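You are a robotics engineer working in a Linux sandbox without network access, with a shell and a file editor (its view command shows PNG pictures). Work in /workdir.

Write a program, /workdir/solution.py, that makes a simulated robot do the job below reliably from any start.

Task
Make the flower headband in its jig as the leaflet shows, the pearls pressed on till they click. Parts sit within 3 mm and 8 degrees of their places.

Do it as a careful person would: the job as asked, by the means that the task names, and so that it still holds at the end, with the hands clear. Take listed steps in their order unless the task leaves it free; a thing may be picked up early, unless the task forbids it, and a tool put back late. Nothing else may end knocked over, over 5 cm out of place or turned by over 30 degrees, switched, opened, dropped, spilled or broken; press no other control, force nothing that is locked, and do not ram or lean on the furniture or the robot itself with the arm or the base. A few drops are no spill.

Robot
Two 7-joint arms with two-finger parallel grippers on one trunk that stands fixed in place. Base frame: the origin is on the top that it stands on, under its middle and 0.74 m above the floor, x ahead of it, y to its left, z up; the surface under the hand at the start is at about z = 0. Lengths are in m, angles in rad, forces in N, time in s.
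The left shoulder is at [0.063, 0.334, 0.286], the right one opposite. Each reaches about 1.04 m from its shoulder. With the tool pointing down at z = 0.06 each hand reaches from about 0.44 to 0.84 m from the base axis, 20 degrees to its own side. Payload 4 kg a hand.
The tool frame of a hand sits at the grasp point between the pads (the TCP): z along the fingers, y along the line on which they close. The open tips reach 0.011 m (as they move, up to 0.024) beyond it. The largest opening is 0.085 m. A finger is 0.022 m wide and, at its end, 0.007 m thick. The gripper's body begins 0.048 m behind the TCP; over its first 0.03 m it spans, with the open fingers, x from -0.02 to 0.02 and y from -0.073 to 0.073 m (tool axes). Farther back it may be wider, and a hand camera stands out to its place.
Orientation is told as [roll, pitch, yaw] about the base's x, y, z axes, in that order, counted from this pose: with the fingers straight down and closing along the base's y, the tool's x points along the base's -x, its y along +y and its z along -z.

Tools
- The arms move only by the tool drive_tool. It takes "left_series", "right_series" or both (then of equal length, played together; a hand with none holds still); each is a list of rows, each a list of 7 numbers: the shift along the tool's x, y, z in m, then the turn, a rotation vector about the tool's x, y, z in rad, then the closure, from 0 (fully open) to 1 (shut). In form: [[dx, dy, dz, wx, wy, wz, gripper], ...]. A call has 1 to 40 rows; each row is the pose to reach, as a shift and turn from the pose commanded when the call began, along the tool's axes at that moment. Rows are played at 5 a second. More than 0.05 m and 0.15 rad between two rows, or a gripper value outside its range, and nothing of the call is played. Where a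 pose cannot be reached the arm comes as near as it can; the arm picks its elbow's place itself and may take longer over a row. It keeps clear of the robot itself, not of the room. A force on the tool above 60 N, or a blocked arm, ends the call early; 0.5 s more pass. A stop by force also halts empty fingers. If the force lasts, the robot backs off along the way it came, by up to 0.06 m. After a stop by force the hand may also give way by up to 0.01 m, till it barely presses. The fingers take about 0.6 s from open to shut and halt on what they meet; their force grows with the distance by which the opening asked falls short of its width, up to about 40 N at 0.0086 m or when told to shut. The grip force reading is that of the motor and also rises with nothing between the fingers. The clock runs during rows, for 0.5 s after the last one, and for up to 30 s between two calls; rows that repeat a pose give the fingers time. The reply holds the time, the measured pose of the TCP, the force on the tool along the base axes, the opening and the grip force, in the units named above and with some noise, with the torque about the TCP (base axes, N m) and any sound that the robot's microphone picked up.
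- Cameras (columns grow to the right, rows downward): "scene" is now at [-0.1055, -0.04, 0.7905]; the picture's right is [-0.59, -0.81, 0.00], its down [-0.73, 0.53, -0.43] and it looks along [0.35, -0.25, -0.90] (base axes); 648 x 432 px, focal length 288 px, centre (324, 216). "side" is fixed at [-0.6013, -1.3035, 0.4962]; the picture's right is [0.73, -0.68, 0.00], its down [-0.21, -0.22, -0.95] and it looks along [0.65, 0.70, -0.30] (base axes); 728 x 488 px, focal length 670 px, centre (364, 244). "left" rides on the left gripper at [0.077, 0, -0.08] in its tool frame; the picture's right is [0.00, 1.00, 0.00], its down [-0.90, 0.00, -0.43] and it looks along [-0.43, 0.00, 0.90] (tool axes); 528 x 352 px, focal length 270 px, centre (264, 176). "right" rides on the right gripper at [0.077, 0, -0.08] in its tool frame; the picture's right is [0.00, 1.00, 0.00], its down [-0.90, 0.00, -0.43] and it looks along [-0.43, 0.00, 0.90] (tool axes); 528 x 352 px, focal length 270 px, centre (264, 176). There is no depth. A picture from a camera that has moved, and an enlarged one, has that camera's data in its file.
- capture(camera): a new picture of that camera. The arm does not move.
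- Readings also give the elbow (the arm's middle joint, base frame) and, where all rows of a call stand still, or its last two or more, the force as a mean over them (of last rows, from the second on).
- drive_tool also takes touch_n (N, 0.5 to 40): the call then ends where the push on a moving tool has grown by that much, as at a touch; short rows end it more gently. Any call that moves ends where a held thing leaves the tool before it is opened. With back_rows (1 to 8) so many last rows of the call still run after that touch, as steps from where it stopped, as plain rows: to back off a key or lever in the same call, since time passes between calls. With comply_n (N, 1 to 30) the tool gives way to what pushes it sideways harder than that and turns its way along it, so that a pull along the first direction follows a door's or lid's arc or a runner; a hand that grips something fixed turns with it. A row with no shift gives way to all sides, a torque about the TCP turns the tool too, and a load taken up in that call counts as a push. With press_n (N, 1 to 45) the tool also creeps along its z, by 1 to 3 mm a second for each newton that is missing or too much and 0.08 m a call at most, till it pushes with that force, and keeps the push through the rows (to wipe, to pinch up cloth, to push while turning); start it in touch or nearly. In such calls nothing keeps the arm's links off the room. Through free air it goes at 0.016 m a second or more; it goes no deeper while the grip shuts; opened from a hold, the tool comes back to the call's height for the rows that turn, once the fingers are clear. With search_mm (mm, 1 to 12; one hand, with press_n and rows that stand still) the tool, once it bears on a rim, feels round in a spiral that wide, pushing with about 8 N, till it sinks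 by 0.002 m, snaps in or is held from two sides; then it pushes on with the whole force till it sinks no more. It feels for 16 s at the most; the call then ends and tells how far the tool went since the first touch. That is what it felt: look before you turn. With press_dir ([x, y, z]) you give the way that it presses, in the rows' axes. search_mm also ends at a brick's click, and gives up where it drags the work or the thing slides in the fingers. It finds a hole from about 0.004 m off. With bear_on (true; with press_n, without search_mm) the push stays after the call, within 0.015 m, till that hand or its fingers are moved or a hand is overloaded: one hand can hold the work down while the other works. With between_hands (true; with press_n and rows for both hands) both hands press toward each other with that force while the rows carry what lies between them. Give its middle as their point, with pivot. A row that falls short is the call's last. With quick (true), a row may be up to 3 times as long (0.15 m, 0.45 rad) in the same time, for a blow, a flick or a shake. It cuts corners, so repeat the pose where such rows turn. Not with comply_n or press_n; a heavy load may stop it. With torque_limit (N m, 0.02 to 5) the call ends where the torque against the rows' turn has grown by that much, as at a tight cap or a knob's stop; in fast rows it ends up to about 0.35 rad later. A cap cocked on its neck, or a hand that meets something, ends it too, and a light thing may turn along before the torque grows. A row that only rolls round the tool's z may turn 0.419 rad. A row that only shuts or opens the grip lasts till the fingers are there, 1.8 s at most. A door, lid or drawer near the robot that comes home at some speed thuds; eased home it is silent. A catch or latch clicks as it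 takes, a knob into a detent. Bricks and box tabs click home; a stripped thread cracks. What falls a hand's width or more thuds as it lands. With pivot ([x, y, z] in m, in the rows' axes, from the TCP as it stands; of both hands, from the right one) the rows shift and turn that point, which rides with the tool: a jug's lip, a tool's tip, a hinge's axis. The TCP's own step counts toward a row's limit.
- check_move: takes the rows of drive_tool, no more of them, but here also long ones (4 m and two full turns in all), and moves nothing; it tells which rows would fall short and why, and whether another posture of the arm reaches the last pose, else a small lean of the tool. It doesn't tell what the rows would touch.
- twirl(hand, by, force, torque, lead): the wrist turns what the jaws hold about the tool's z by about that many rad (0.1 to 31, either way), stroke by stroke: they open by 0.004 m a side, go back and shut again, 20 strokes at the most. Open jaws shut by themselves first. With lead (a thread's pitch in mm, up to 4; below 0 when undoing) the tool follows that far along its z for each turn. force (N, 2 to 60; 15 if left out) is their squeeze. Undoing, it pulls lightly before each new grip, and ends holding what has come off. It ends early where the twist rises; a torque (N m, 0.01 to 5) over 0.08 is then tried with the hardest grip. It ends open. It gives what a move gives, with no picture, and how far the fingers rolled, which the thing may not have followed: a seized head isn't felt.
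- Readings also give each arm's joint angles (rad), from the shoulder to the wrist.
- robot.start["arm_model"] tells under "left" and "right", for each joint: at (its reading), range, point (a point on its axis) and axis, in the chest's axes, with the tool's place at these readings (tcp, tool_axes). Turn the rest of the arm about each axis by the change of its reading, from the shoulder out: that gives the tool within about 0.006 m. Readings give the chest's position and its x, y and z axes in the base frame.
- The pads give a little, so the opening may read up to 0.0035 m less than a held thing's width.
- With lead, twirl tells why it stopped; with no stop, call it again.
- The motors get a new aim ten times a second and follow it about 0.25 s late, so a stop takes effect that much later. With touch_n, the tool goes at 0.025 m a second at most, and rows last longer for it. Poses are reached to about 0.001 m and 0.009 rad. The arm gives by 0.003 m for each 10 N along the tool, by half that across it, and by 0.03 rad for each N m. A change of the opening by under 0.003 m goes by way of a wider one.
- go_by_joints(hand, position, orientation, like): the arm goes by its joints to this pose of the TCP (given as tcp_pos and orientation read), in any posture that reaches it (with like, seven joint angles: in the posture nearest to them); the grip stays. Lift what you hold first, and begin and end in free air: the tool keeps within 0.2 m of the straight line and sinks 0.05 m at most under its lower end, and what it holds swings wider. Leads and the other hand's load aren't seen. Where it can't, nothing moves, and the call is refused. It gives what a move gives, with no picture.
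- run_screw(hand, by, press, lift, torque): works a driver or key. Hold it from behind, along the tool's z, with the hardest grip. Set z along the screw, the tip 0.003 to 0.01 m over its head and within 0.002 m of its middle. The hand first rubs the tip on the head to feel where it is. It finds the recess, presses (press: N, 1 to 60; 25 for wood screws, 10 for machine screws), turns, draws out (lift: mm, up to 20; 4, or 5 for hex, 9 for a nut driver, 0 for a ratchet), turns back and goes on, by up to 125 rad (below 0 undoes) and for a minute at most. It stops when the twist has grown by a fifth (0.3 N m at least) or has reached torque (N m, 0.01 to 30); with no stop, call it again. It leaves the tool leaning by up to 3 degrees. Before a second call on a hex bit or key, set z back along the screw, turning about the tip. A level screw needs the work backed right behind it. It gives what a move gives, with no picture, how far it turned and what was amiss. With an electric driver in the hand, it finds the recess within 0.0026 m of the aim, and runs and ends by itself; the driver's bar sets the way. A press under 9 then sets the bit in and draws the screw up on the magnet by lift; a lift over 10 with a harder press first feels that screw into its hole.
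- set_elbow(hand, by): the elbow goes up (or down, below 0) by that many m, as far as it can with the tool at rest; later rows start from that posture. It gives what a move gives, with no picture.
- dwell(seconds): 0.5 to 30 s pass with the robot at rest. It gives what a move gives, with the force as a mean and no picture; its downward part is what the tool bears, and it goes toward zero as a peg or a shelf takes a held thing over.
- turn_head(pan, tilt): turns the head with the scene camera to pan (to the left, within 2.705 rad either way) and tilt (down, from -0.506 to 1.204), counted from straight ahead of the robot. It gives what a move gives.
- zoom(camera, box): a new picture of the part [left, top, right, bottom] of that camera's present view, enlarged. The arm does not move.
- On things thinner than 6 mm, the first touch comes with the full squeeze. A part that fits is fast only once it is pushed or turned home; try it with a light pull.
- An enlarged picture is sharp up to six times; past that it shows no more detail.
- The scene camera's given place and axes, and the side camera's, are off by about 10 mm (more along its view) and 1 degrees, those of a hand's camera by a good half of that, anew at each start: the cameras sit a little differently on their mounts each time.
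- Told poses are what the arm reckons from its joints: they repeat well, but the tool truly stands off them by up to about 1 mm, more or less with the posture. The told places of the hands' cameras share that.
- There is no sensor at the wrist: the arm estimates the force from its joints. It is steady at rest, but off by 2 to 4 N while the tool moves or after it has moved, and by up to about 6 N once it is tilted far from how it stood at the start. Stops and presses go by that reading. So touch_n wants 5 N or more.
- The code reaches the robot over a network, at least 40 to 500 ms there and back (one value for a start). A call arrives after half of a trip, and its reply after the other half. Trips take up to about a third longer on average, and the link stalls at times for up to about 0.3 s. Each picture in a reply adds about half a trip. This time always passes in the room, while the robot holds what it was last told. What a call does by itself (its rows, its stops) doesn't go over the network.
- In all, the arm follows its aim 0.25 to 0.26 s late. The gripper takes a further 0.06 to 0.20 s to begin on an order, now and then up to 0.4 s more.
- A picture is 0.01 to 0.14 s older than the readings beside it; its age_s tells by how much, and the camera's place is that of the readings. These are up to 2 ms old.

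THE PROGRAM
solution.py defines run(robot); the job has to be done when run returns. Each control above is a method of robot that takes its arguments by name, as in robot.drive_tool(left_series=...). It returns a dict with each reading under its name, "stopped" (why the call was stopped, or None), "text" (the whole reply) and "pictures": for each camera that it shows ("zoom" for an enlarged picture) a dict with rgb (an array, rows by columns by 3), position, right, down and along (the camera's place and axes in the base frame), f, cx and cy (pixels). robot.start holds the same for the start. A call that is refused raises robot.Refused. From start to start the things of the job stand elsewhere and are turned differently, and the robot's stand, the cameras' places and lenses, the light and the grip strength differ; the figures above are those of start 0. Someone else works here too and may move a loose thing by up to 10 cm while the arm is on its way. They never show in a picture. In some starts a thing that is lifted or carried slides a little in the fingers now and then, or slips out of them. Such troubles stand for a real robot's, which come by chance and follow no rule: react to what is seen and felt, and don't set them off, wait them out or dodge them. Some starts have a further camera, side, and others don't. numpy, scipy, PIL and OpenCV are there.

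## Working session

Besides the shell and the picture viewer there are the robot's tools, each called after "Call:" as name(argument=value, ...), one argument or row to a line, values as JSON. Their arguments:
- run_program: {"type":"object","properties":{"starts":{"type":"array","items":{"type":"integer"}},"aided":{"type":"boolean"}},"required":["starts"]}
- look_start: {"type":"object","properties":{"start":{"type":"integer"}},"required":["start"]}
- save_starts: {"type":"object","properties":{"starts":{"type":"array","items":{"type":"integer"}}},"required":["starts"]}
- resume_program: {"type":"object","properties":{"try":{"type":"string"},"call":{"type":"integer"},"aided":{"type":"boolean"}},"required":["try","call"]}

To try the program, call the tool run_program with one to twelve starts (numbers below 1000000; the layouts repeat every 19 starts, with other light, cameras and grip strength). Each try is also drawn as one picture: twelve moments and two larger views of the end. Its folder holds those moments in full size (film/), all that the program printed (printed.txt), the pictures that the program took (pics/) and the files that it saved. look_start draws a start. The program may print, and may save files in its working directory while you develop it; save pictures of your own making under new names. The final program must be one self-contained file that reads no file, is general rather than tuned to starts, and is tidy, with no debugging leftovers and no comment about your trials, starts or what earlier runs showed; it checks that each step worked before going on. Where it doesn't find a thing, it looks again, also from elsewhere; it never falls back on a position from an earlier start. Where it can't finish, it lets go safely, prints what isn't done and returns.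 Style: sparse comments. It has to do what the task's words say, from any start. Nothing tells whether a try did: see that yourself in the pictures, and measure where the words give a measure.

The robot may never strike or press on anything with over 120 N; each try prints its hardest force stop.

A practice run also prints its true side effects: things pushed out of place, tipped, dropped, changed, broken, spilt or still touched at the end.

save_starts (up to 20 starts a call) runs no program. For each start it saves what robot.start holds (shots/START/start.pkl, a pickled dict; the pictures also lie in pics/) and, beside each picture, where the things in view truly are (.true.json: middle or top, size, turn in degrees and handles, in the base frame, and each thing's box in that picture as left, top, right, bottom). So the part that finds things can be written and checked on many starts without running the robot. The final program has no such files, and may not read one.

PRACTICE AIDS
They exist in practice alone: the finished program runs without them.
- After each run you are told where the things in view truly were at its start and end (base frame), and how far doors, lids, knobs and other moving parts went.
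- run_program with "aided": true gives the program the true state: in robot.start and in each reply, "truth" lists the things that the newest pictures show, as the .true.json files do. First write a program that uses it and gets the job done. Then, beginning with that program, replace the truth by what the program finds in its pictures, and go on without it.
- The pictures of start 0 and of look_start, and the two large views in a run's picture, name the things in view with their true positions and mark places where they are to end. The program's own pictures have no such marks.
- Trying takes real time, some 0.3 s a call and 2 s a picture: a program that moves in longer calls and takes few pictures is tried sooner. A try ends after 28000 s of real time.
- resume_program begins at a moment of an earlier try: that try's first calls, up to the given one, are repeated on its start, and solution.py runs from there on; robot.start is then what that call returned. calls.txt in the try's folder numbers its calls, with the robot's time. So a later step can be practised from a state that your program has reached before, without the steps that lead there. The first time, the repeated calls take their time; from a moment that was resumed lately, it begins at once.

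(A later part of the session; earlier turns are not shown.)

Call:
run_program(
  starts=[212,213,214,215,216,217,218,219,220,221,222,229],
)

```text
start 212: the program ran to its end; ended at 435 s after 361 calls; force stops 0; side effects: none; picture: runs/024_start212/film.png
truly, at the start (base frame, m): headband middle [0.206, 0.189, 0.019], turned -152.0 degrees; leaf ring middle [0.312, -0.352, 0.023], turned -119.0 degrees; large petal ring middle [0.219, -0.378, 0.023], turned -119.0 degrees; small petal ring middle [0.345, -0.293, 0.023], turned -119.0 degrees; medium petal ring middle [0.285, -0.259, 0.023], turned -119.0 degrees; small petal ring middle [0.279, -0.412, 0.023], turned -119.0 degrees; medium petal ring middle [0.404, -0.325, 0.023], turned -119.0 degrees; small petal ring middle [0.252, -0.319, 0.023], turned -119.0 degrees; snap pearl middle [0.41, 0.208, 0.027], turned 91.0 degrees; snap pearl middle [0.411, 0.158, 0.027], turned 91.0 degrees; snap pearl middle [0.412, 0.108, 0.027], turned 91.0 degrees; leaflet middle [0.593, -0.003, 0.133], turned -80.0 degrees; pearl board middle [0.411, 0.158, 0.012], turned -89.0 degrees; petal board middle [0.309, -0.351, 0.013], turned -119.0 degrees; screw finial middle [0.382, 0.415, 0.03], turned 90.0 degrees
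truly, at the end (base frame, m): headband middle [0.292, -0.075, 0.031], turned -90.0 degrees; leaf ring middle [0.347, -0.075, 0.029], turned -135.0 degrees; large petal ring middle [0.347, -0.075, 0.035], turned -89.0 degrees; small petal ring middle [0.347, -0.075, 0.041], turned -89.0 degrees; medium petal ring middle [0.325, -0.022, 0.029], turned -89.0 degrees; small petal ring middle [0.325, -0.021, 0.035], turned -29.0 degrees; medium petal ring middle [0.325, -0.128, 0.029], turned -93.0 degrees; small petal ring middle [0.325, -0.128, 0.035], turned -93.0 degrees; snap pearl middle [0.325, -0.022, 0.045], turned 92.0 degrees; snap pearl middle [0.325, -0.129, 0.045], turned 53.0 degrees; snap pearl middle [0.347, -0.075, 0.051], turned 77.0 degrees

start 213: the program ran to its end; ended at 411 s after 359 calls; force stops 0; side effects: none; picture: runs/024_start213/film.png
truly, at the start (base frame, m): headband middle [0.196, 0.304, 0.019], turned -1.0 degrees; leaf ring middle [0.312, -0.243, 0.023], turned -107.0 degrees; large petal ring middle [0.226, -0.287, 0.023], turned -107.0 degrees; small petal ring middle [0.332, -0.178, 0.023], turned -107.0 degrees; medium petal ring middle [0.266, -0.157, 0.023], turned -107.0 degrees; small petal ring middle [0.292, -0.308, 0.023], turned -107.0 degrees; medium petal ring middle [0.396, -0.198, 0.023], turned -107.0 degrees; small petal ring middle [0.246, -0.222, 0.023], turned -107.0 degrees; snap pearl middle [0.373, 0.237, 0.027], turned 104.0 degrees; snap pearl middle [0.385, 0.189, 0.027], turned 104.0 degrees; snap pearl middle [0.398, 0.141, 0.027], turned 104.0 degrees; leaflet middle [0.584, 0.058, 0.133], turned -93.0 degrees; pearl board middle [0.385, 0.189, 0.012], turned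 -76.0 degrees; petal board middle [0.309, -0.242, 0.013], turned -107.0 degrees; screw finial middle [0.382, 0.515, 0.03], turned 90.0 degrees
truly, at the end (base frame, m): headband middle [0.292, 0.025, 0.031], turned -90.0 degrees; leaf ring middle [0.347, 0.024, 0.029], turned -46.0 degrees; large petal ring middle [0.347, 0.025, 0.035], turned -91.0 degrees; small petal ring middle [0.347, 0.025, 0.041], turned -91.0 degrees; medium petal ring middle [0.325, 0.079, 0.029], turned -90.0 degrees; small petal ring middle [0.325, -0.028, 0.035], turned -92.0 degrees; medium petal ring middle [0.325, -0.028, 0.029], turned -92.0 degrees; small petal ring middle [0.325, 0.079, 0.035], turned -90.0 degrees; snap pearl middle [0.326, 0.078, 0.045], turned 74.0 degrees; snap pearl middle [0.347, 0.025, 0.051], turned 74.0 degrees; snap pearl middle [0.325, -0.029, 0.045], turned 74.0 degrees

start 214: the program ran to its end; ended at 513 s after 359 calls; force stops 0; side effects: none; picture: runs/024_start214/film.png
truly, at the start (base frame, m): headband middle [0.235, 0.299, 0.019], turned -4.0 degrees; leaf ring middle [0.159, -0.142, 0.023], turned -87.0 degrees; large petal ring middle [0.093, -0.213, 0.023], turned -87.0 degrees; small petal ring middle [0.156, -0.074, 0.023], turned -87.0 degrees; medium petal ring middle [0.087, -0.077, 0.023], turned -87.0 degrees; small petal ring middle [0.162, -0.21, 0.023], turned -87.0 degrees; medium petal ring middle [0.223, -0.071, 0.023], turned -87.0 degrees; small petal ring middle [0.09, -0.145, 0.023], turned -87.0 degrees; snap pearl middle [0.36, 0.332, 0.027], turned 90.0 degrees; snap pearl middle [0.36, 0.282, 0.027], turned 90.0 degrees; snap pearl middle [0.36, 0.232, 0.027], turned 90.0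 degrees; leaflet middle [0.54, 0.073, 0.133], turned -87.0 degrees; screw finial middle [0.332, 0.565, 0.03], turned 90.0 degrees; round bead middle [0.332, 0.615, 0.028], turned -90.0 degrees; round bead middle [0.332, 0.665, 0.028], turned -90.0 degrees; bead board middle [0.26, 0.615, 0.013], turned -90.0 degrees
truly, at the end (base frame, m): headband middle [0.241, 0.074, 0.031], turned -91.0 degrees; leaf ring middle [0.296, 0.074, 0.029], turned -90.0 degrees; large petal ring middle [0.296, 0.074, 0.035], turned -90.0 degrees; small petal ring middle [0.296, 0.074, 0.041], turned -45.0 degrees; medium petal ring middle [0.275, 0.127, 0.029], turned -17.0 degrees; small petal ring middle [0.274, 0.021, 0.035], turned -90.0 degrees; medium petal ring middle [0.273, 0.021, 0.029], turned -90.0 degrees; small petal ring middle [0.275, 0.128, 0.035], turned -30.0 degrees; snap pearl middle [0.296, 0.074, 0.051], turned 44.0 degrees; snap pearl middle [0.275, 0.128, 0.045], turned 59.0 degrees; snap pearl middle [0.274, 0.021, 0.045], turned 60.0 degrees; round bead middle [0.188, 0.665, 0.028], turned -90.0 degrees

start 215: the program ran to its end; ended at 406 s after 366 calls; force stops 0; side effects: none; picture: runs/024_start215/film.png
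truly, at the start (base frame, m): headband middle [0.031, -0.169, 0.019], turned -139.0 degrees; leaf ring middle [0.388, -0.39, 0.023], turned -40.0 degrees; large petal ring middle [0.396, -0.486, 0.023], turned -40.0 degrees; small petal ring middle [0.336, -0.346, 0.023], turned -40.0 degrees; medium petal ring middle [0.292, -0.399, 0.023], turned -40.0 degrees; small petal ring middle [0.44, -0.433, 0.023], turned -40.0 degrees; medium petal ring middle [0.379, -0.295, 0.023], turned -40.0 degrees; small petal ring middle [0.344, -0.443, 0.023], turned -40.0 degrees; snap pearl middle [0.053, 0.149, 0.027], turned 148.0 degrees; snap pearl middle [0.096, 0.123, 0.027], turned 148.0 degrees; snap pearl middle [0.138, 0.096, 0.027], turned 148.0 degrees; petal board middle [0.386, -0.392, 0.013], turned -40.0 degrees; leaflet middle [0.393, 0.151, 0.133], turned -54.0 degrees
truly, at the end (base frame, m): headband middle [0.26, -0.129, 0.031], turned -46.0 degrees; leaf ring middle [0.299, -0.091, 0.029], turned 44.0 degrees; large petal ring middle [0.299, -0.09, 0.035], turned 15.0 degrees; small petal ring middle [0.299, -0.09, 0.041], turned -1.0 degrees; medium petal ring middle [0.247, -0.067, 0.029], turned 26.0 degrees; small petal ring middle [0.321, -0.144, 0.035], turned 14.0 degrees; medium petal ring middle [0.321, -0.144, 0.029], turned -46.0 degrees; small petal ring middle [0.246, -0.067, 0.035], turned 14.0 degrees; snap pearl middle [0.299, -0.09, 0.051], turned 102.0 degrees; snap pearl middle [0.246, -0.067, 0.045], turned 116.0 degrees; snap pearl middle [0.321, -0.144, 0.045], turned 101.0 degrees; leaflet middle [0.393, 0.151, 0.133], turned -54.0 degrees

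start 216: the program ran to its end; ended at 419 s after 359 calls; force stops 0; side effects: none; picture: runs/024_start216/film.png
truly, at the start (base frame, m): headband middle [0.214, 0.283, 0.019], turned 155.0 degrees; leaf ring middle [0.278, -0.249, 0.023], turned -82.0 degrees; large petal ring middle [0.219, -0.325, 0.023], turned -82.0 degrees; small petal ring middle [0.269, -0.181, 0.023], turned -82.0 degrees; medium petal ring middle [0.2, -0.191, 0.023], turned -82.0 degrees; small petal ring middle [0.287, -0.316, 0.023], turned -82.0 degrees; medium petal ring middle [0.335, -0.172, 0.023], turned -82.0 degrees; small petal ring middle [0.21, -0.258, 0.023], turned -82.0 degrees; snap pearl middle [0.384, 0.349, 0.027], turned 99.0 degrees; snap pearl middle [0.391, 0.3, 0.027], turned 99.0 degrees; snap pearl middle [0.399, 0.25, 0.027], turned 99.0 degrees; pearl board middle [0.391, 0.3, 0.012], turned -81.0 degrees; leaflet middle [0.57, 0.018, 0.133], turned -80.0 degrees; petal board middle [0.275, -0.249, 0.013], turned -82.0 degrees; screw finial middle [0.382, 0.515, 0.03], turned 90.0 degrees; bead board middle [0.31, 0.565, 0.013], turned -90.0 degrees
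truly, at the end (base frame, m): headband middle [0.292, 0.025, 0.031], turned -90.0 degrees; leaf ring middle [0.347, 0.024, 0.029], turned -45.0 degrees; large petal ring middle [0.347, 0.025, 0.035], turned -30.0 degrees; small petal ring middle [0.347, 0.025, 0.041], turned -45.0 degrees; medium petal ring middle [0.326, 0.078, 0.029], turned -19.0 degrees; small petal ring middle [0.326, 0.079, 0.035], turned -30.0 degrees; medium petal ring middle [0.325, -0.028, 0.029], turned -90.0 degrees; small petal ring middle [0.326, -0.028, 0.035], turned -90.0 degrees; snap pearl middle [0.326, 0.078, 0.045], turned 54.0 degrees; snap pearl middle [0.325, -0.029, 0.045], turned 53.0 degrees; snap pearl middle [0.347, 0.025, 0.051], turned 69.0 degrees

start 217: the program ran to its end; ended at 475 s after 350 calls; force stops 0; side effects: none; picture: runs/024_start217/film.png
truly, at the start (base frame, m): headband middle [0.19, -0.104, 0.019], turned 43.0 degrees; leaf ring middle [0.239, -0.635, 0.023], turned -115.0 degrees; large petal ring middle [0.148, -0.668, 0.023], turned -115.0 degrees; small petal ring middle [0.267, -0.573, 0.023], turned -115.0 degrees; medium petal ring middle [0.204, -0.545, 0.023], turned -115.0 degrees; small petal ring middle [0.21, -0.697, 0.023], turned -115.0 degrees; medium petal ring middle [0.328, -0.601, 0.023], turned -115.0 degrees; small petal ring middle [0.176, -0.606, 0.023], turned -115.0 degrees; snap pearl middle [0.432, -0.094, 0.027], turned 96.0 degrees; snap pearl middle [0.437, -0.144, 0.027], turned 96.0 degrees; snap pearl middle [0.442, -0.194, 0.027], turned 96.0 degrees; screw finial middle [0.382, 0.115, 0.03], turned 90.0 degrees; barrel bead middle [0.334, 0.115, 0.028], turned -90.0 degrees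; pearl board middle [0.437, -0.144, 0.012], turned -84.0 degrees; spacer bead middle [0.286, 0.115, 0.024], turned -90.0 degrees; round bead middle [0.382, 0.165, 0.028], turned -90.0 degrees
truly, at the end (base frame, m): headband middle [0.292, -0.376, 0.031], turned -90.0 degrees; leaf ring middle [0.347, -0.375, 0.029], turned -90.0 degrees; large petal ring middle [0.347, -0.375, 0.035], turned -30.0 degrees; small petal ring middle [0.347, -0.375, 0.041], turned -89.0 degrees; medium petal ring middle [0.326, -0.322, 0.029], turned -18.0 degrees; small petal ring middle [0.325, -0.322, 0.035], turned -29.0 degrees; medium petal ring middle [0.325, -0.429, 0.029], turned -90.0 degrees; small petal ring middle [0.326, -0.429, 0.035], turned -90.0 degrees; snap pearl middle [0.325, -0.322, 0.045], turned 66.0 degrees; snap pearl middle [0.326, -0.429, 0.045], turned 51.0 degrees; snap pearl middle [0.347, -0.375, 0.051], turned 66.0 degrees

start 218: the program ran to its end; ended at 581 s after 464 calls; force stops 0; side effects: none; picture: runs/024_start218/film.png
truly, at the start (base frame, m): headband middle [0.133, 0.145, 0.019], turned -18.0 degrees; leaf ring middle [0.299, -0.363, 0.023], turned -95.0 degrees; large petal ring middle [0.224, -0.424, 0.023], turned -95.0 degrees; small petal ring middle [0.305, -0.295, 0.023], turned -95.0 degrees; medium petal ring middle [0.236, -0.289, 0.023], turned -95.0 degrees; small petal ring middle [0.293, -0.431, 0.023], turned -95.0 degrees; medium petal ring middle [0.372, -0.301, 0.023], turned -95.0 degrees; small petal ring middle [0.23, -0.357, 0.023], turned -95.0 degrees; snap pearl middle [0.372, 0.198, 0.027], turned 91.0 degrees; snap pearl middle [0.373, 0.148, 0.027], turned 91.0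 degrees; snap pearl middle [0.373, 0.098, 0.027], turned 91.0 degrees; petal board middle [0.296, -0.363, 0.013], turned -95.0 degrees; pearl board middle [0.373, 0.148, 0.012], turned -89.0 degrees; leaflet middle [0.572, -0.146, 0.133], turned -101.0 degrees
truly, at the end (base frame, m): headband middle [0.291, -0.076, 0.031], turned -90.0 degrees; leaf ring middle [0.346, -0.076, 0.029], turned -89.0 degrees; large petal ring middle [0.346, -0.077, 0.035], turned -31.0 degrees; small petal ring middle [0.346, -0.077, 0.041], turned -46.0 degrees; medium petal ring middle [0.325, -0.022, 0.029], turned -89.0 degrees; small petal ring middle [0.324, -0.022, 0.035], turned -29.0 degrees; medium petal ring middle [0.325, -0.13, 0.029], turned -90.0 degrees; small petal ring middle [0.325, -0.13, 0.035], turned -91.0 degrees; snap pearl middle [0.324, -0.13, 0.045], turned 61.0 degrees; snap pearl middle [0.325, -0.023, 0.045], turned 61.0 degrees; snap pearl middle [0.346, -0.076, 0.051], turned 77.0 degrees

start 219: the program ran to its end; ended at 475 s after 348 calls; force stops 0; side effects: none; picture: runs/024_start219/film.png
truly, at the start (base frame, m): headband middle [0.173, 0.173, 0.019], turned -176.0 degrees; leaf ring middle [0.315, -0.465, 0.023], turned -122.0 degrees; large petal ring middle [0.221, -0.486, 0.023], turned -122.0 degrees; small petal ring middle [0.351, -0.407, 0.023], turned -122.0 degrees; medium petal ring middle [0.292, -0.371, 0.023], turned -122.0 degrees; small petal ring middle [0.279, -0.523, 0.023], turned -122.0 degrees; medium petal ring middle [0.408, -0.442, 0.023], turned -122.0 degrees; small petal ring middle [0.256, -0.429, 0.023], turned -122.0 degrees; snap pearl middle [0.394, 0.011, 0.027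], turned 101.0 degrees; snap pearl middle [0.403, -0.038, 0.027], turned 101.0 degrees; snap pearl middle [0.413, -0.087, 0.027], turned 101.0 degrees; pearl board middle [0.403, -0.038, 0.012], turned -79.0 degrees; petal board middle [0.313, -0.463, 0.013], turned -122.0 degrees; leaflet middle [0.599, -0.232, 0.133], turned -96.0 degrees; screw finial middle [0.382, 0.315, 0.03], turned 90.0 degrees; barrel bead middle [0.334, 0.315, 0.028], turned -90.0 degrees
truly, at the end (base frame, m): headband middle [0.292, -0.174, 0.031], turned -90.0 degrees; leaf ring middle [0.347, -0.174, 0.029], turned -44.0 degrees; large petal ring middle [0.347, -0.175, 0.035], turned -30.0 degrees; small petal ring middle [0.346, -0.175, 0.041], turned -89.0 degrees; medium petal ring middle [0.325, -0.121, 0.029], turned -90.0 degrees; small petal ring middle [0.325, -0.121, 0.035], turned -30.0 degrees; medium petal ring middle [0.325, -0.228, 0.029], turned -90.0 degrees; small petal ring middle [0.325, -0.228, 0.035], turned -89.0 degrees; snap pearl middle [0.325, -0.228, 0.045], turned 71.0 degrees; snap pearl middle [0.347, -0.175, 0.051], turned 87.0 degrees; snap pearl middle [0.325, -0.121, 0.045], turned 101.0 degrees

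start 220: the program ran to its end; ended at 504 s after 349 calls; force stops 0; side effects: none; picture: runs/024_start220/film.png
truly, at the start (base frame, m): headband middle [0.249, 0.43, 0.019], turned -56.0 degrees; leaf ring middle [0.196, -0.134, 0.023], turned -72.0 degrees; large petal ring middle [0.152, -0.22, 0.023], turned -72.0 degrees; small petal ring middle [0.175, -0.069, 0.023], turned -72.0 degrees; medium petal ring middle [0.11, -0.091, 0.023], turned -72.0 degrees; small petal ring middle [0.218, -0.198, 0.023], turned -72.0 degrees; medium petal ring middle [0.239, -0.048, 0.023], turned -72.0 degrees; small petal ring middle [0.131, -0.155, 0.023], turned -72.0 degrees; snap pearl middle [0.395, 0.447, 0.027], turned 98.0 degrees; snap pearl middle [0.402, 0.397, 0.027], turned 98.0 degrees; snap pearl middle [0.409, 0.348, 0.027], turned 98.0 degrees; screw finial middle [0.382, 0.615, 0.03], turned 90.0 degrees; barrel bead middle [0.334, 0.615, 0.028], turned -90.0 degrees; round bead middle [0.382, 0.665, 0.028], turned -90.0 degrees; leaflet middle [0.556, 0.076, 0.133], turned -87.0 degrees; spacer bead middle [0.334, 0.665, 0.024], turned -90.0 degrees
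truly, at the end (base frame, m): headband middle [0.292, 0.125, 0.031], turned -90.0 degrees; leaf ring middle [0.347, 0.124, 0.029], turned -46.0 degrees; large petal ring middle [0.347, 0.124, 0.035], turned -30.0 degrees; small petal ring middle [0.347, 0.124, 0.041], turned -45.0 degrees; medium petal ring middle [0.326, 0.178, 0.029], turned -19.0 degrees; small petal ring middle [0.326, 0.178, 0.035], turned -31.0 degrees; medium petal ring middle [0.325, 0.071, 0.029], turned -19.0 degrees; small petal ring middle [0.325, 0.071, 0.035], turned -31.0 degrees; snap pearl middle [0.326, 0.178, 0.045], turned 51.0 degrees; snap pearl middle [0.347, 0.124, 0.051], turned 53.0 degrees; snap pearl middle [0.325, 0.071, 0.045], turned 52.0 degrees

start 221: the program ran to its end; ended at 548 s after 355 calls; force stops 0; side effects: none; picture: runs/024_start221/film.png
truly, at the start (base frame, m): headband middle [0.108, -0.176, 0.019], turned -26.0 degrees; leaf ring middle [0.279, -0.637, 0.023], turned -69.0 degrees; large petal ring middle [0.238, -0.725, 0.023], turned -69.0 degrees; small petal ring middle [0.255, -0.573, 0.023], turned -69.0 degrees; medium petal ring middle [0.191, -0.598, 0.023], turned -69.0 degrees; small petal ring middle [0.303, -0.701, 0.023], turned -69.0 degrees; medium petal ring middle [0.318, -0.55, 0.023], turned -69.0 degrees; small petal ring middle [0.214, -0.661, 0.023], turned -69.0 degrees; snap pearl middle [0.355, -0.073, 0.027], turned 86.0 degrees; snap pearl middle [0.352, -0.123, 0.027], turned 86.0 degrees; snap pearl middle [0.348, -0.173, 0.027], turned 86.0 degrees; screw finial middle [0.382, 0.115, 0.03], turned 90.0 degrees; barrel bead middle [0.334, 0.115, 0.028], turned -90.0 degrees;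 pearl board middle [0.352, -0.123, 0.012], turned -94.0 degrees; spacer bead middle [0.286, 0.115, 0.024], turned -90.0 degrees; round bead middle [0.382, 0.165, 0.028], turned -90.0 degrees
truly, at the end (base frame, m): headband middle [0.293, -0.375, 0.031], turned -91.0 degrees; leaf ring middle [0.347, -0.376, 0.029], turned 0.0 degrees; large petal ring middle [0.348, -0.375, 0.035], turned -31.0 degrees; small petal ring middle [0.348, -0.376, 0.041], turned -46.0 degrees; medium petal ring middle [0.326, -0.322, 0.029], turned -19.0 degrees; small petal ring middle [0.326, -0.429, 0.035], turned -32.0 degrees; medium petal ring middle [0.326, -0.429, 0.029], turned -19.0 degrees; small petal ring middle [0.327, -0.322, 0.035], turned -32.0 degrees; snap pearl middle [0.326, -0.429, 0.045], turned 25.0 degrees; snap pearl middle [0.327, -0.322, 0.045], turned 55.0 degrees; snap pearl middle [0.348, -0.376, 0.051], turned 55.0 degrees

start 222: the program ran to its end; ended at 480 s after 348 calls; force stops 0; side effects: none; picture: runs/024_start222/film.png
truly, at the start (base frame, m): headband middle [0.288, 0.393, 0.019], turned -78.0 degrees; leaf ring middle [0.217, -0.148, 0.023], turned -77.0 degrees; large petal ring middle [0.165, -0.229, 0.023], turned -77.0 degrees; small petal ring middle [0.202, -0.082, 0.023], turned -77.0 degrees; medium petal ring middle [0.135, -0.097, 0.023], turned -77.0 degrees; small petal ring middle [0.232, -0.214, 0.023], turned -77.0 degrees; medium petal ring middle [0.268, -0.067, 0.023], turned -77.0 degrees; small petal ring middle [0.15, -0.163, 0.023], turned -77.0 degrees; snap pearl middle [0.424, 0.405, 0.027], turned 107.0 degrees; snap pearl middle [0.439, 0.357, 0.027], turned 107.0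 degrees; snap pearl middle [0.454, 0.309, 0.027], turned 107.0 degrees; leaflet middle [0.503, 0.035, 0.133], turned -96.0 degrees; pearl board middle [0.439, 0.357, 0.012], turned -73.0 degrees; petal board middle [0.214, -0.148, 0.013], turned -77.0 degrees; screw finial middle [0.382, 0.615, 0.03], turned 90.0 degrees; barrel bead middle [0.334, 0.615, 0.028], turned -90.0 degrees
truly, at the end (base frame, m): headband middle [0.292, 0.125, 0.031], turned -91.0 degrees; leaf ring middle [0.347, 0.125, 0.029], turned -1.0 degrees; large petal ring middle [0.348, 0.125, 0.035], turned -30.0 degrees; small petal ring middle [0.347, 0.125, 0.041], turned -45.0 degrees; medium petal ring middle [0.326, 0.179, 0.029], turned -19.0 degrees; small petal ring middle [0.325, 0.071, 0.035], turned -31.0 degrees; medium petal ring middle [0.325, 0.072, 0.029], turned -91.0 degrees; small petal ring middle [0.326, 0.178, 0.035], turned -31.0 degrees; snap pearl middle [0.325, 0.071, 0.045], turned 47.0 degrees; snap pearl middle [0.326, 0.178, 0.045], turned 76.0 degrees; snap pearl middle [0.347, 0.125, 0.051], turned 77.0 degrees

start 229: the program ran to its end; ended at 416 s after 354 calls; force stops 0; side effects: none; picture: runs/024_start229/film.png
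truly, at the start (base frame, m): headband middle [0.192, 0.153, 0.019], turned 77.0 degrees; leaf ring middle [0.284, -0.327, 0.023], turned -97.0 degrees; large petal ring middle [0.207, -0.386, 0.023], turned -97.0 degrees; small petal ring middle [0.293, -0.26, 0.023], turned -97.0 degrees; medium petal ring middle [0.225, -0.251, 0.023], turned -97.0 degrees; small petal ring middle [0.276, -0.395, 0.023], turned -97.0 degrees; medium petal ring middle [0.359, -0.268, 0.023], turned -97.0 degrees; small petal ring middle [0.216, -0.319, 0.023], turned -97.0 degrees; snap pearl middle [0.381, 0.151, 0.027], turned 100.0 degrees; snap pearl middle [0.39, 0.101, 0.027], turned 100.0 degrees; snap pearl middle [0.399, 0.052, 0.027], turned 100.0 degrees; leaflet middle [0.549, -0.103, 0.133], turned -87.0 degrees; pearl board middle [0.39, 0.101, 0.012], turned -80.0 degrees; petal board middle [0.281, -0.327, 0.013], turned -97.0 degrees
truly, at the end (base frame, m): headband middle [0.292, -0.075, 0.031], turned -90.0 degrees; leaf ring middle [0.346, -0.075, 0.029], turned -90.0 degrees; large petal ring middle [0.347, -0.075, 0.035], turned -90.0 degrees; small petal ring middle [0.347, -0.075, 0.041], turned -90.0 degrees; medium petal ring middle [0.325, -0.021, 0.029], turned -90.0 degrees; small petal ring middle [0.325, -0.128, 0.035], turned -90.0 degrees; medium petal ring middle [0.325, -0.128, 0.029], turned -90.0 degrees; small petal ring middle [0.325, -0.021, 0.035], turned -90.0 degrees; snap pearl middle [0.325, -0.128, 0.045], turned 70.0 degrees; snap pearl middle [0.325, -0.021, 0.045], turned 101.0 degrees; snap pearl middle [0.347, -0.075, 0.051], turned 96.0 degrees
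```

```bash
cd /workdir && for s in 212 213 214 215 216 217 218 219 220 221 222 229; do echo "== $s"; cat runs/024_start$s/printed.txt | head -20; done; ls runs/024_start214; tail -30 runs/024_start214/calls.txt | cut -c1-200; cat dev/tail.py
```

```text
== 212
== 213
== 214
== 215
== 216
== 217
== 218
== 219
== 220
== 221
== 222
== 229
calls.txt
film
film.png
pics
printed.txt
solution.py
330 480.3 s drive_tool
331 480.6 s zoom
332 482.4 s drive_tool
333 483.5 s drive_tool
334 484.7 s drive_tool
335 487.0 s drive_tool
336 488.3 s drive_tool
337 490.3 s drive_tool
338 491.5 s drive_tool
339 493.1 s drive_tool
340 494.9 s drive_tool
341 495.3 s check_move
342 496.9 s drive_tool
343 497.2 s zoom
344 497.9 s zoom
345 498.4 s zoom
346 498.9 s zoom
347 499.5 s zoom
348 500.1 s zoom
349 500.9 s zoom
350 501.4 s zoom
351 501.9 s zoom
352 502.5 s zoom
353 503.0 s zoom
354 503.6 s zoom
355 504.1 s zoom
356 504.7 s zoom
357 505.3 s check_move
358 508.9 s drive_tool
359 512.6 s drive_tool


# ======== development logging only
import pickle as _pk, time as _tm, traceback as _tb, sys as _sys, builtins as _bi
np.set_printoptions(precision=2, suppress=True, linewidth=220)
_LOG = []; _S = {'tag': '', 'truth': [], 't': 0, 'n': 0}; _OUT = open('log.txt', 'w', buffering=1)
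def _p(*a): _bi.print(*a, file=_OUT)
def print(*a): _p('!!', *a); _bi.print(f"#{_S['n']}", *a)
_NAMES = {'band': 'headband', 'green': 'leaf ring', 'pink': 'large petal ring', 'white': 'small petal ring', 'yellow': 'small petal ring', 'blue': 'medium petal ring', 'purple': 'medium petal ring', 'pearl': 'snap pearl', 'ball': 'snap pearl'}
def _near(kind, p):
    c = [t for t in _S['truth'] if t['name'] == _NAMES.get(kind)]
    if not c: return None, None
    t = min(c, key=lambda t: norm(np.array(t['centre']) - p)); q = np.array(t['centre'])
    if kind == 'band': q = q - 0.022 * heading(deg(t['yaw'] + 90)) - [0, 0, .019]
    return t, q
def _truth(kind, p):
    t, q = _near(kind, p)
    return f" | truth d={(p - q) * 1000} yaw={t['yaw']} tilt={t['tilt']}" if t else ''
class _Spy:
    def __init__(s, r): s._r = r; s.start = r.start; s.Refused = r.Refused; s.n = 0
    def __getattr__(s, name):
        def call(**kw):
            try: r = getattr(s._r, name)(**kw)
            except s.Refused as e: _p(f'  refused {name}: {e}'); raise
            s.n += 1; _S['n'] = s.n
            _S['truth'] = r.get('truth', _S['truth']); _S['t'] = r.get('time_s', _S['t'])
            who = _sys._getframe(2).f_code.co_name
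            if name == 'drive_tool':
                h = 'left' if 'left_series' in kw else 'right'; opts = {k: v for k, v in kw.items() if 'series' not in k}
                odd = [l for l in r['text'].split('\n') if ' out of reach' in l or 'heard' in l or 'short' in l or 'search' in l or 'felt' in l]
                _p(f"  #{s.n} t={r['time_s']} {h[0]} n={len(kw[h + '_series'])} p={np.array(r[h + '_tcp_pos']) * 1000} w={r[h + '_width'] * 1000:.1f} F={r[h + '_ft_force']} q={np.array(r[h + '_joint angles'])} el={np.array(r[h + '_elbow'])} {opts or ''} {r['stopped'] or ''} {odd or ''}")
                if 'search_mm' in kw: _p(r['text'])
            elif name == 'check_move':
                if 'every row is in' not in r['text']: _p(f"  #{s.n} check: {r['text'][:300]}")
            elif name in ('zoom', 'capture'):
                p = r['pictures']['zoom' if name == 'zoom' else kw['camera']]
                _LOG.append((f"{_S['tag']} {who}", kw['camera'], {**p, 'rgb': cv2.imencode('.png', p['rgb'])[1]}, {'call': s.n, 'truth': _S['truth']})); _p(f"  #{s.n} pic {len(_LOG) - 1} {kw['camera']} {who}")
            else: _p(f"  #{s.n} {name} {kw} {r['stopped']}")
            return r
        return call
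_refine = refine; _measure = measure; _FITS = []
def _vid(v): return next((i for i, l in list(enumerate(_LOG))[::-1] if np.allclose(l[2]['position'], v.told[:3, 3]) and l[2]['f'] == v.f), None)
def refine(kind, views, pose, spread, *a, **k):
    before = [v.pose.copy() for v in views]
    f = _refine(kind, views, pose, spread, *a, **k); d = step_to(pose, f.pose); who = _sys._getframe(1).f_code.co_name
    _S.setdefault('shares', []).append(round(float(f.share), 2))
    if who == 'measure': return f
    _FITS.append(dict(kind=kind, who=who, views=[(_vid(v), b, v.hand) for v, b in zip(views, before)], pose=pose, spread=spread, a=a, k=k, out=tuple(f)))
    _p(f"    fit{len(_FITS) - 1} {who} {kind} x{len(views)} p={f.pose[:3, 3] * 1000} yaw={np.degrees(yaw_of(f.pose)):.1f} d={d[:3] * 1000} {np.degrees(d[3:])} share={f.share:.2f}", f.fix * 1000 if len(f.fix) else '', _truth(kind, f.pose[:3, 3]))
    return f
def measure(kind, view, pose, *a, **k):
    _S['shares'] = []; who = _sys._getframe(2).f_code.co_name
    r = _measure(kind, view, pose, *a, **k); q = pose if r is None else r; d = step_to(pose, q)
    _FITS.append(dict(kind=kind, who=who, views=[(_vid(view), view.pose.copy(), view.hand)], pose=pose, spread=None, a=a, k=k, out=(q, 0 if r is None else 1)))
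    _p(f"    fit{len(_FITS) - 1} {who} {kind} {'NONE ' if r is None else ''}p={q[:3, 3] * 1000} yaw={np.degrees(yaw_of(q)):.1f} tilt={np.degrees(tilt_of(q)):.1f} d={d[:3] * 1000} {np.degrees(d[3:])} shares={_S['shares']}", _truth(kind, q[:3, 3]))
    return r
def _wrap(cls, name, before=None, after=None):
    fn = getattr(cls, name)
    def w(self, *a, **k):
        if before: before(self, *a, **k)
        r = fn(self, *a, **k)
        if after: after(self, r, *a, **k)
        return r
    setattr(cls, name, w)
def _step(job, kind, post):
    _S['tag'] = kind; _p(f"== {kind} {post} t={_S['t']} call={job.robot.n} leads", [(round(float(s), 2), *(p[:2, 3] * 1000).round().astype(int).tolist()) for s, p in job.leads[kind]])
_wrap(Job, 'do_step', _step)
_wrap(Job, 'plan', after=lambda job, c, kind, pose, *a: _p(f"  plan {c[0].side} lean={np.degrees(tilt_of(c[1].hold @ DOWN)):.0f} hold={c[1].hold[:3, 3] * 1000} w={c[1].width} twist={np.degrees(c[0].twist(pose @ c[1].hold)):.0f}->{np.degrees(c[0].twist(job.room.jig @ c[2] @ c[1].hold)):.0f}"))
def _where(job, kind, pose):
    t, q = _near(kind, pose[:3, 3])
    return f"at {apply(inv(job.room.jig), pose[:3, 3]) * 1000} tilt {np.degrees(tilt_of(pose)):.0f}" + (f" (true {t['tilt']}, off {(pose[:3, 3] - q) * 1000})" if t else '')
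_wrap(Job, 'drag_clear', after=lambda job, r, kind, pose, tried: print('dragged', kind, _where(job, kind, pose), 'way', job.room.jig[:3, :3].T @ r))
_wrap(Job, 'locate', after=lambda job, r, kind, post: job.has_fallen(kind, r) and print('found', kind, _where(job, kind, r)))
_wrap(Job, 'straighten', after=lambda job, r, part: r and print('straightened', part.kind, part.post))
_wrap(Arm, 'go', after=lambda arm, r, pose, *a, **k: _p(f"      err={(arm.pose[:3, 3] - pose[:3, 3]) * 1000} {np.degrees(step_to(pose, arm.pose)[3:])}"))
def _score(job):
    jig = job.room.jig; out = []; level = {p: 0 for p in POSTS}
    for kind, post in [('band', None)] + STEPS:
        goal = jig[:3, 3] if kind == 'band' else apply(jig, post_foot(post) + UP * (BAND_H + RING_H * level[post] + foot_of(kind)))
        if post: level[post] += 1
        t, q = _near(kind, goal)
        if not t: out.append(f'{kind}:?'); continue
        dy = 0 if kind == 'pearl' else np.degrees(wrap(deg(t['yaw']) - yaw_of(jig) + pi / 2, 2 * pi / (RINGS[kind].petals if post else 1)))
        out.append(f"{kind[:3]} {norm((q - goal)[:2]) * 1000:.1f}/{(q - goal)[2] * 1000:.0f}/{dy:.0f}/{t['tilt']}")
    return '; '.join(out)
_run = run
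def run(robot):
    t0 = _tm.time(); c0 = _tm.process_time(); jobs = []
    _wrap(Job, 'make', lambda job: jobs.append(job))
    spy = _Spy(robot)
    try:
        _run(spy)
        if 'truth' in robot.start:
            spy.capture(camera='scene'); print('SCORE', _score(jobs[0]))
    except BaseException:
        _p(_tb.format_exc()); raise
    finally:
        j = jobs[0]
        _pk.dump(dict(log=_LOG, fits=_FITS, grey={**{a.side: a.grey for a in j.arms}, 'scene': j.scene_grey}, fix={a.side: a.fix for a in j.arms}, jig=j.room.jig, leaflet=j.room.leaflet), open('log.pkl', 'wb'))
        print(f'END todo={len(j.todo)} real={_tm.time() - t0:.0f}s cpu={_tm.process_time() - c0:.0f}s')
```

View /workdir/runs/024_start218/film.png

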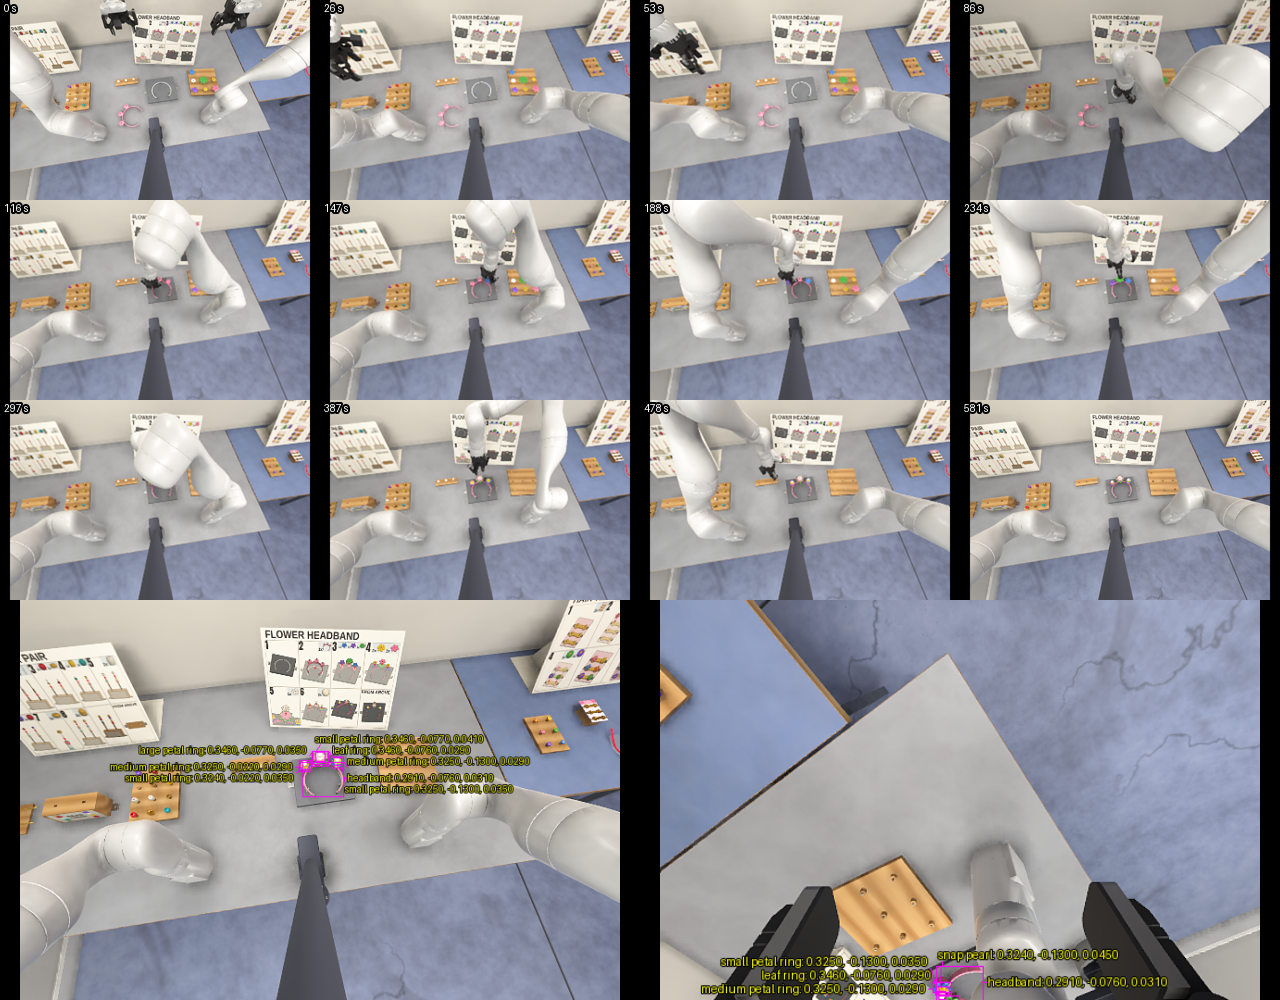

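```bash
cd /workdir && cat src/a_head.py && sed -n 305,368p src/f_job.py
```

```text
"""Makes the flower headband in its jig: band, three layers of petal rings, three pearls."""
from collections import namedtuple
from contextlib import suppress
import itertools

import cv2
import numpy as np
from scipy.ndimage import map_coordinates
from scipy.spatial.transform import Rotation

pi = np.pi
deg = np.radians
UP = np.array([0.0, 0.0, 1.0])

# The kit. The jig and the band share a frame: origin in the arc's centre, x to the middle post.
JIG_TOP = 0.012
PLATE = (-0.073, 0.094, -0.094, 0.094)
ARC_R, ARC_HALF_WIDTH, ARC_END = 0.062, 0.002, deg(138)
PINS = [(0.0553, 0), (-0.0234, 0.0504), (-0.0234, -0.0504), (-0.0496, 0.038), (-0.0496, -0.038)]
PIN_R, PIN_H = 0.004, 0.012
BAND_H, PAD_R, POST_R, POST_RING = 0.014, 0.0145, 0.0025, 0.077
POSTS = {'left': (deg(44), 0.032), 'middle': (0.0, 0.038), 'right': (deg(-44), 0.032)}
RING_H, PEARL_R, PEARL_FOOT = 0.006, 0.008, 0.007
UNDERSIDE_MOUTH_R = 0.00365
PEARL_PROFILE = np.array([(0.006, -0.007), (0.0078, -0.004), (0.00817, -0.0006),
                          (0.0074, 0.0029), (0.0048, 0.0058), (0, 0.007)])
# Roughly, a pearl is a ball with a flat cut off it, and the hole in that.
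BALL_R, BALL_DROP, FLAT_R, HOLE_R = 0.0082, 0.0011, 0.0059, 0.0028
BOARD_TOP, PEDESTAL = 0.012, 0.020
STRIP = (0.150, 0.045)
LEAFLET_W, LEAFLET_H, LEAFLET_LEAN = 0.42, 0.265, 0.125
WALL_BEHIND_JIG, NEXT_LEAFLETS = 0.42, (0.15, 0.5)

# A petal ends in half an ellipse, cap; across is the ring's width between the fingers.
Ring = namedtuple('Ring', 'petals tip cap across')
RINGS = {
    'green': Ring(8, 0.0289, (0.0052, 0.0066), 0.0533), 'pink': Ring(6, 0.0241, (0.0045, 0.0070), 0.0437),
    'purple': Ring(5, 0.0211, (0.0039, 0.0060), 0.0380), 'blue': Ring(5, 0.0211, (0.0039, 0.0060), 0.0380),
    'white': Ring(8, 0.0161, (0.0030, 0.0037), 0.0295), 'yellow': Ring(6, 0.0145, (0.0027, 0.0042), 0.0266)}
HUES = {'green': (115, 35), 'pink': (335, 28), 'band': (335, 28), 'purple': (268, 24),
        'blue': (210, 17), 'yellow': (62, 20), 'wood': (31, 13)}

# The leaflet's steps 3 to 6. Each ring has a petal pointing to the jig's right.
STEPS = [('blue', 'right'), ('purple', 'left'), ('green', 'middle'),
         ('yellow', 'right'), ('yellow', 'left'), ('pink', 'middle'), ('white', 'middle'),
         ('pearl', 'right'), ('pearl', 'left'), ('pearl', 'middle')]
PETAL_YAW = -pi / 2


class Trouble(Exception):
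    pass


def wrap(a, period=2 * pi):
    return (a + period / 2) % period - period / 2


def norm(v):
    return np.linalg.norm(v, axis=-1)


def heading(a):
    return np.stack([np.cos(a), np.sin(a), np.zeros_like(a)], -1)


def turn(rotvec):
    return Rotation.from_rotvec(rotvec).as_matrix()


def square_to(axes):
    """Rotations that have these z axes."""
    u = np.cross(axes, [0.6, 0.64, 0.48])
    u /= norm(u)[..., None]
    return np.stack([u, np.cross(axes, u), axes], -1)


def circle(count):
    return heading(np.linspace(0, 2 * pi, count, endpoint=False))


def frame(position=(0, 0, 0), rotation=None, yaw=0.0):
    T = np.eye(4)
    T[:3, :3] = turn(UP * yaw) if rotation is None else rotation
    T[:3, 3] = position
    return T


def inv(T):
    return frame(-T[:3, :3].T @ T[:3, 3], T[:3, :3].T)


def apply(T, points):
    return np.asarray(points) @ T[:3, :3].T + T[:3, 3]


def shifted(T, shift):
    return frame(T[:3, 3] + shift, T[:3, :3])


def nudged(T, step):
    return T @ frame(step[:3], turn(step[3:]))


def rotvec_of(T):
    return Rotation.from_matrix(T[:3, :3]).as_rotvec()


def step_to(start, end):
    gap = inv(start) @ end
    return np.r_[gap[:3, 3], rotvec_of(gap)]


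def yaw_of(T):
    return np.arctan2(T[..., 1, 0] - T[..., 0, 1], T[..., 0, 0] + T[..., 1, 1])


def tilt_of(T):
    return np.arccos(np.clip(T[..., 2, 2], -1, 1))


def ramp(x, low, high):
    return np.clip((x - low) / (high - low), 0, 1)


def post_foot(post):
    return POST_RING * heading(POSTS[post][0])


def foot_of(kind):
    """How far a part's underside lies below the origin of its frame."""
    return {'band': 0.0, 'pearl': PEARL_FOOT}.get(kind, RING_H / 2)


def radius_of(kind):
    return RINGS[kind].tip if kind in RINGS else {'band': POST_RING + PAD_R, 'pearl': PEARL_R}[kind]


def half_height(kind, pose):
    return foot_of(kind) + (kind in RINGS) * radius_of(kind) * np.sin(tilt_of(pose))


def like_turns(kind):
    """The turns about its axis that leave a part looking the same."""
    count = RINGS[kind].petals if kind in RINGS else {'band': 1, 'pearl': 24}[kind]
    return np.arange(count) * 2 * pi / count
        if kind != 'band':
            on_jig += [(post_foot(post) + UP * BAND_H, PAD_R) for post in POSTS]
            on_jig += [(post_foot(post) + UP * height, POST_R) for post, (_, height) in POSTS.items()]
            on_jig += [(p + UP * BAND_H, 0.003) for p in ARC_R * heading(np.linspace(-ARC_END, ARC_END, 50))]
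        discs = [(apply(self.room.jig, centre), radius) for centre, radius in on_jig]
        discs += [(apply(self.room.leaflet, [0, y, 0.012]), 0.012) for y in np.linspace(-0.5, 0.5, 50) * LEAFLET_W]
        discs += self.flowers() + [(p, 0.002) for p in self.boards] + [(p, 0.005) for p in self.pedestals]
        return np.array([[*centre, radius] for centre, radius in discs])

    def plan(self, kind, pose, goals, grips=None):
        grips = grips or grips_for(kind, self.on_pedestal(kind, pose))
        discs, tried = self.obstacles(kind), []
        for arm, grip, goal in self.room.choices(self.able_arms(), kind, pose, grips, goals, discs, self.busy):
            pick, put = pose @ grip.hold, goal @ grip.hold
            if sum(other is arm for other, _, _ in tried) >= 15 or any(
                    other is arm and norm(step_to(a, pick)) + norm(step_to(b, put)) < 0.3 for other, a, b in tried):
                continue
            tried.append((arm, pick, put))
            if self.busy not in (None, arm):
                self.park(self.busy)
            hover = shifted(pick, UP * HOVER)
            high, over = carrying(kind, pose) @ grip.hold, carrying(kind, goal) @ grip.hold
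            there = self.room.routes(arm, arm.aim, hover, hand_spheres(grip.gape), arm.present_twist())
            laden = hand_spheres(grip.width, inv(grip.hold) if kind == 'band' else None)
            back = self.room.routes(arm, high, over, laden)
            if there and back and arm.can_follow(there[0] + [pick, pick, high] + back[0] + [put, put]):
                return arm, grip, inv(self.room.jig) @ goal
        raise Trouble('no hand can take it to its place')

    # ---- one step

    def do_step(self, kind, post):
        self.room.failed, misses, drags = [], [], []
        for _ in range(16):
            pose = self.whereabouts = self.locate(kind, post)
            point = pose[:3, 3]
            missed = sum(norm(point - other) < 0.01 for other in misses)
            tried = [way for other, way in drags if norm(point - other) < 0.003]
            try:
                if self.has_fallen(kind, pose) and missed + 2 * self.is_hemmed_in(kind, pose) > 2 * len(tried) + 1:
                    drags.append((point, self.drag_clear(kind, pose, tried)))
                elif self.is_overturned(kind, pose):
                    # Where a grip has failed, one across other petals may hold.
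                    self.stand_up(kind, pose @ frame(yaw=len(misses) * like_turns(kind)[1]))
                elif kind == 'band' and missed > 1:
                    self.bring_nearer(pose)
                else:
                    return self.put_on(kind, post, pose)
            except (Trouble, self.robot.Refused) as trouble:
                print(f'{kind} ({post}): {trouble}; looking again')
                misses.append(point)
            self.recover(kind)
        raise Trouble(f'the {kind} part would not go on')

    def put_on(self, kind, post, pose):
        arm, grip, place = self.plan(kind, pose, self.goals(kind, post))
        self.pick(kind, arm, grip, pose)
        self.whereabouts = arm.jig @ place
        if kind == 'band':
            self.lay(kind, arm, arm.jig)
        else:
            self.thread(kind, post, arm, arm.jig @ place)
        if kind != 'pearl':
            self.straighten(Placed(kind, post, place))
```

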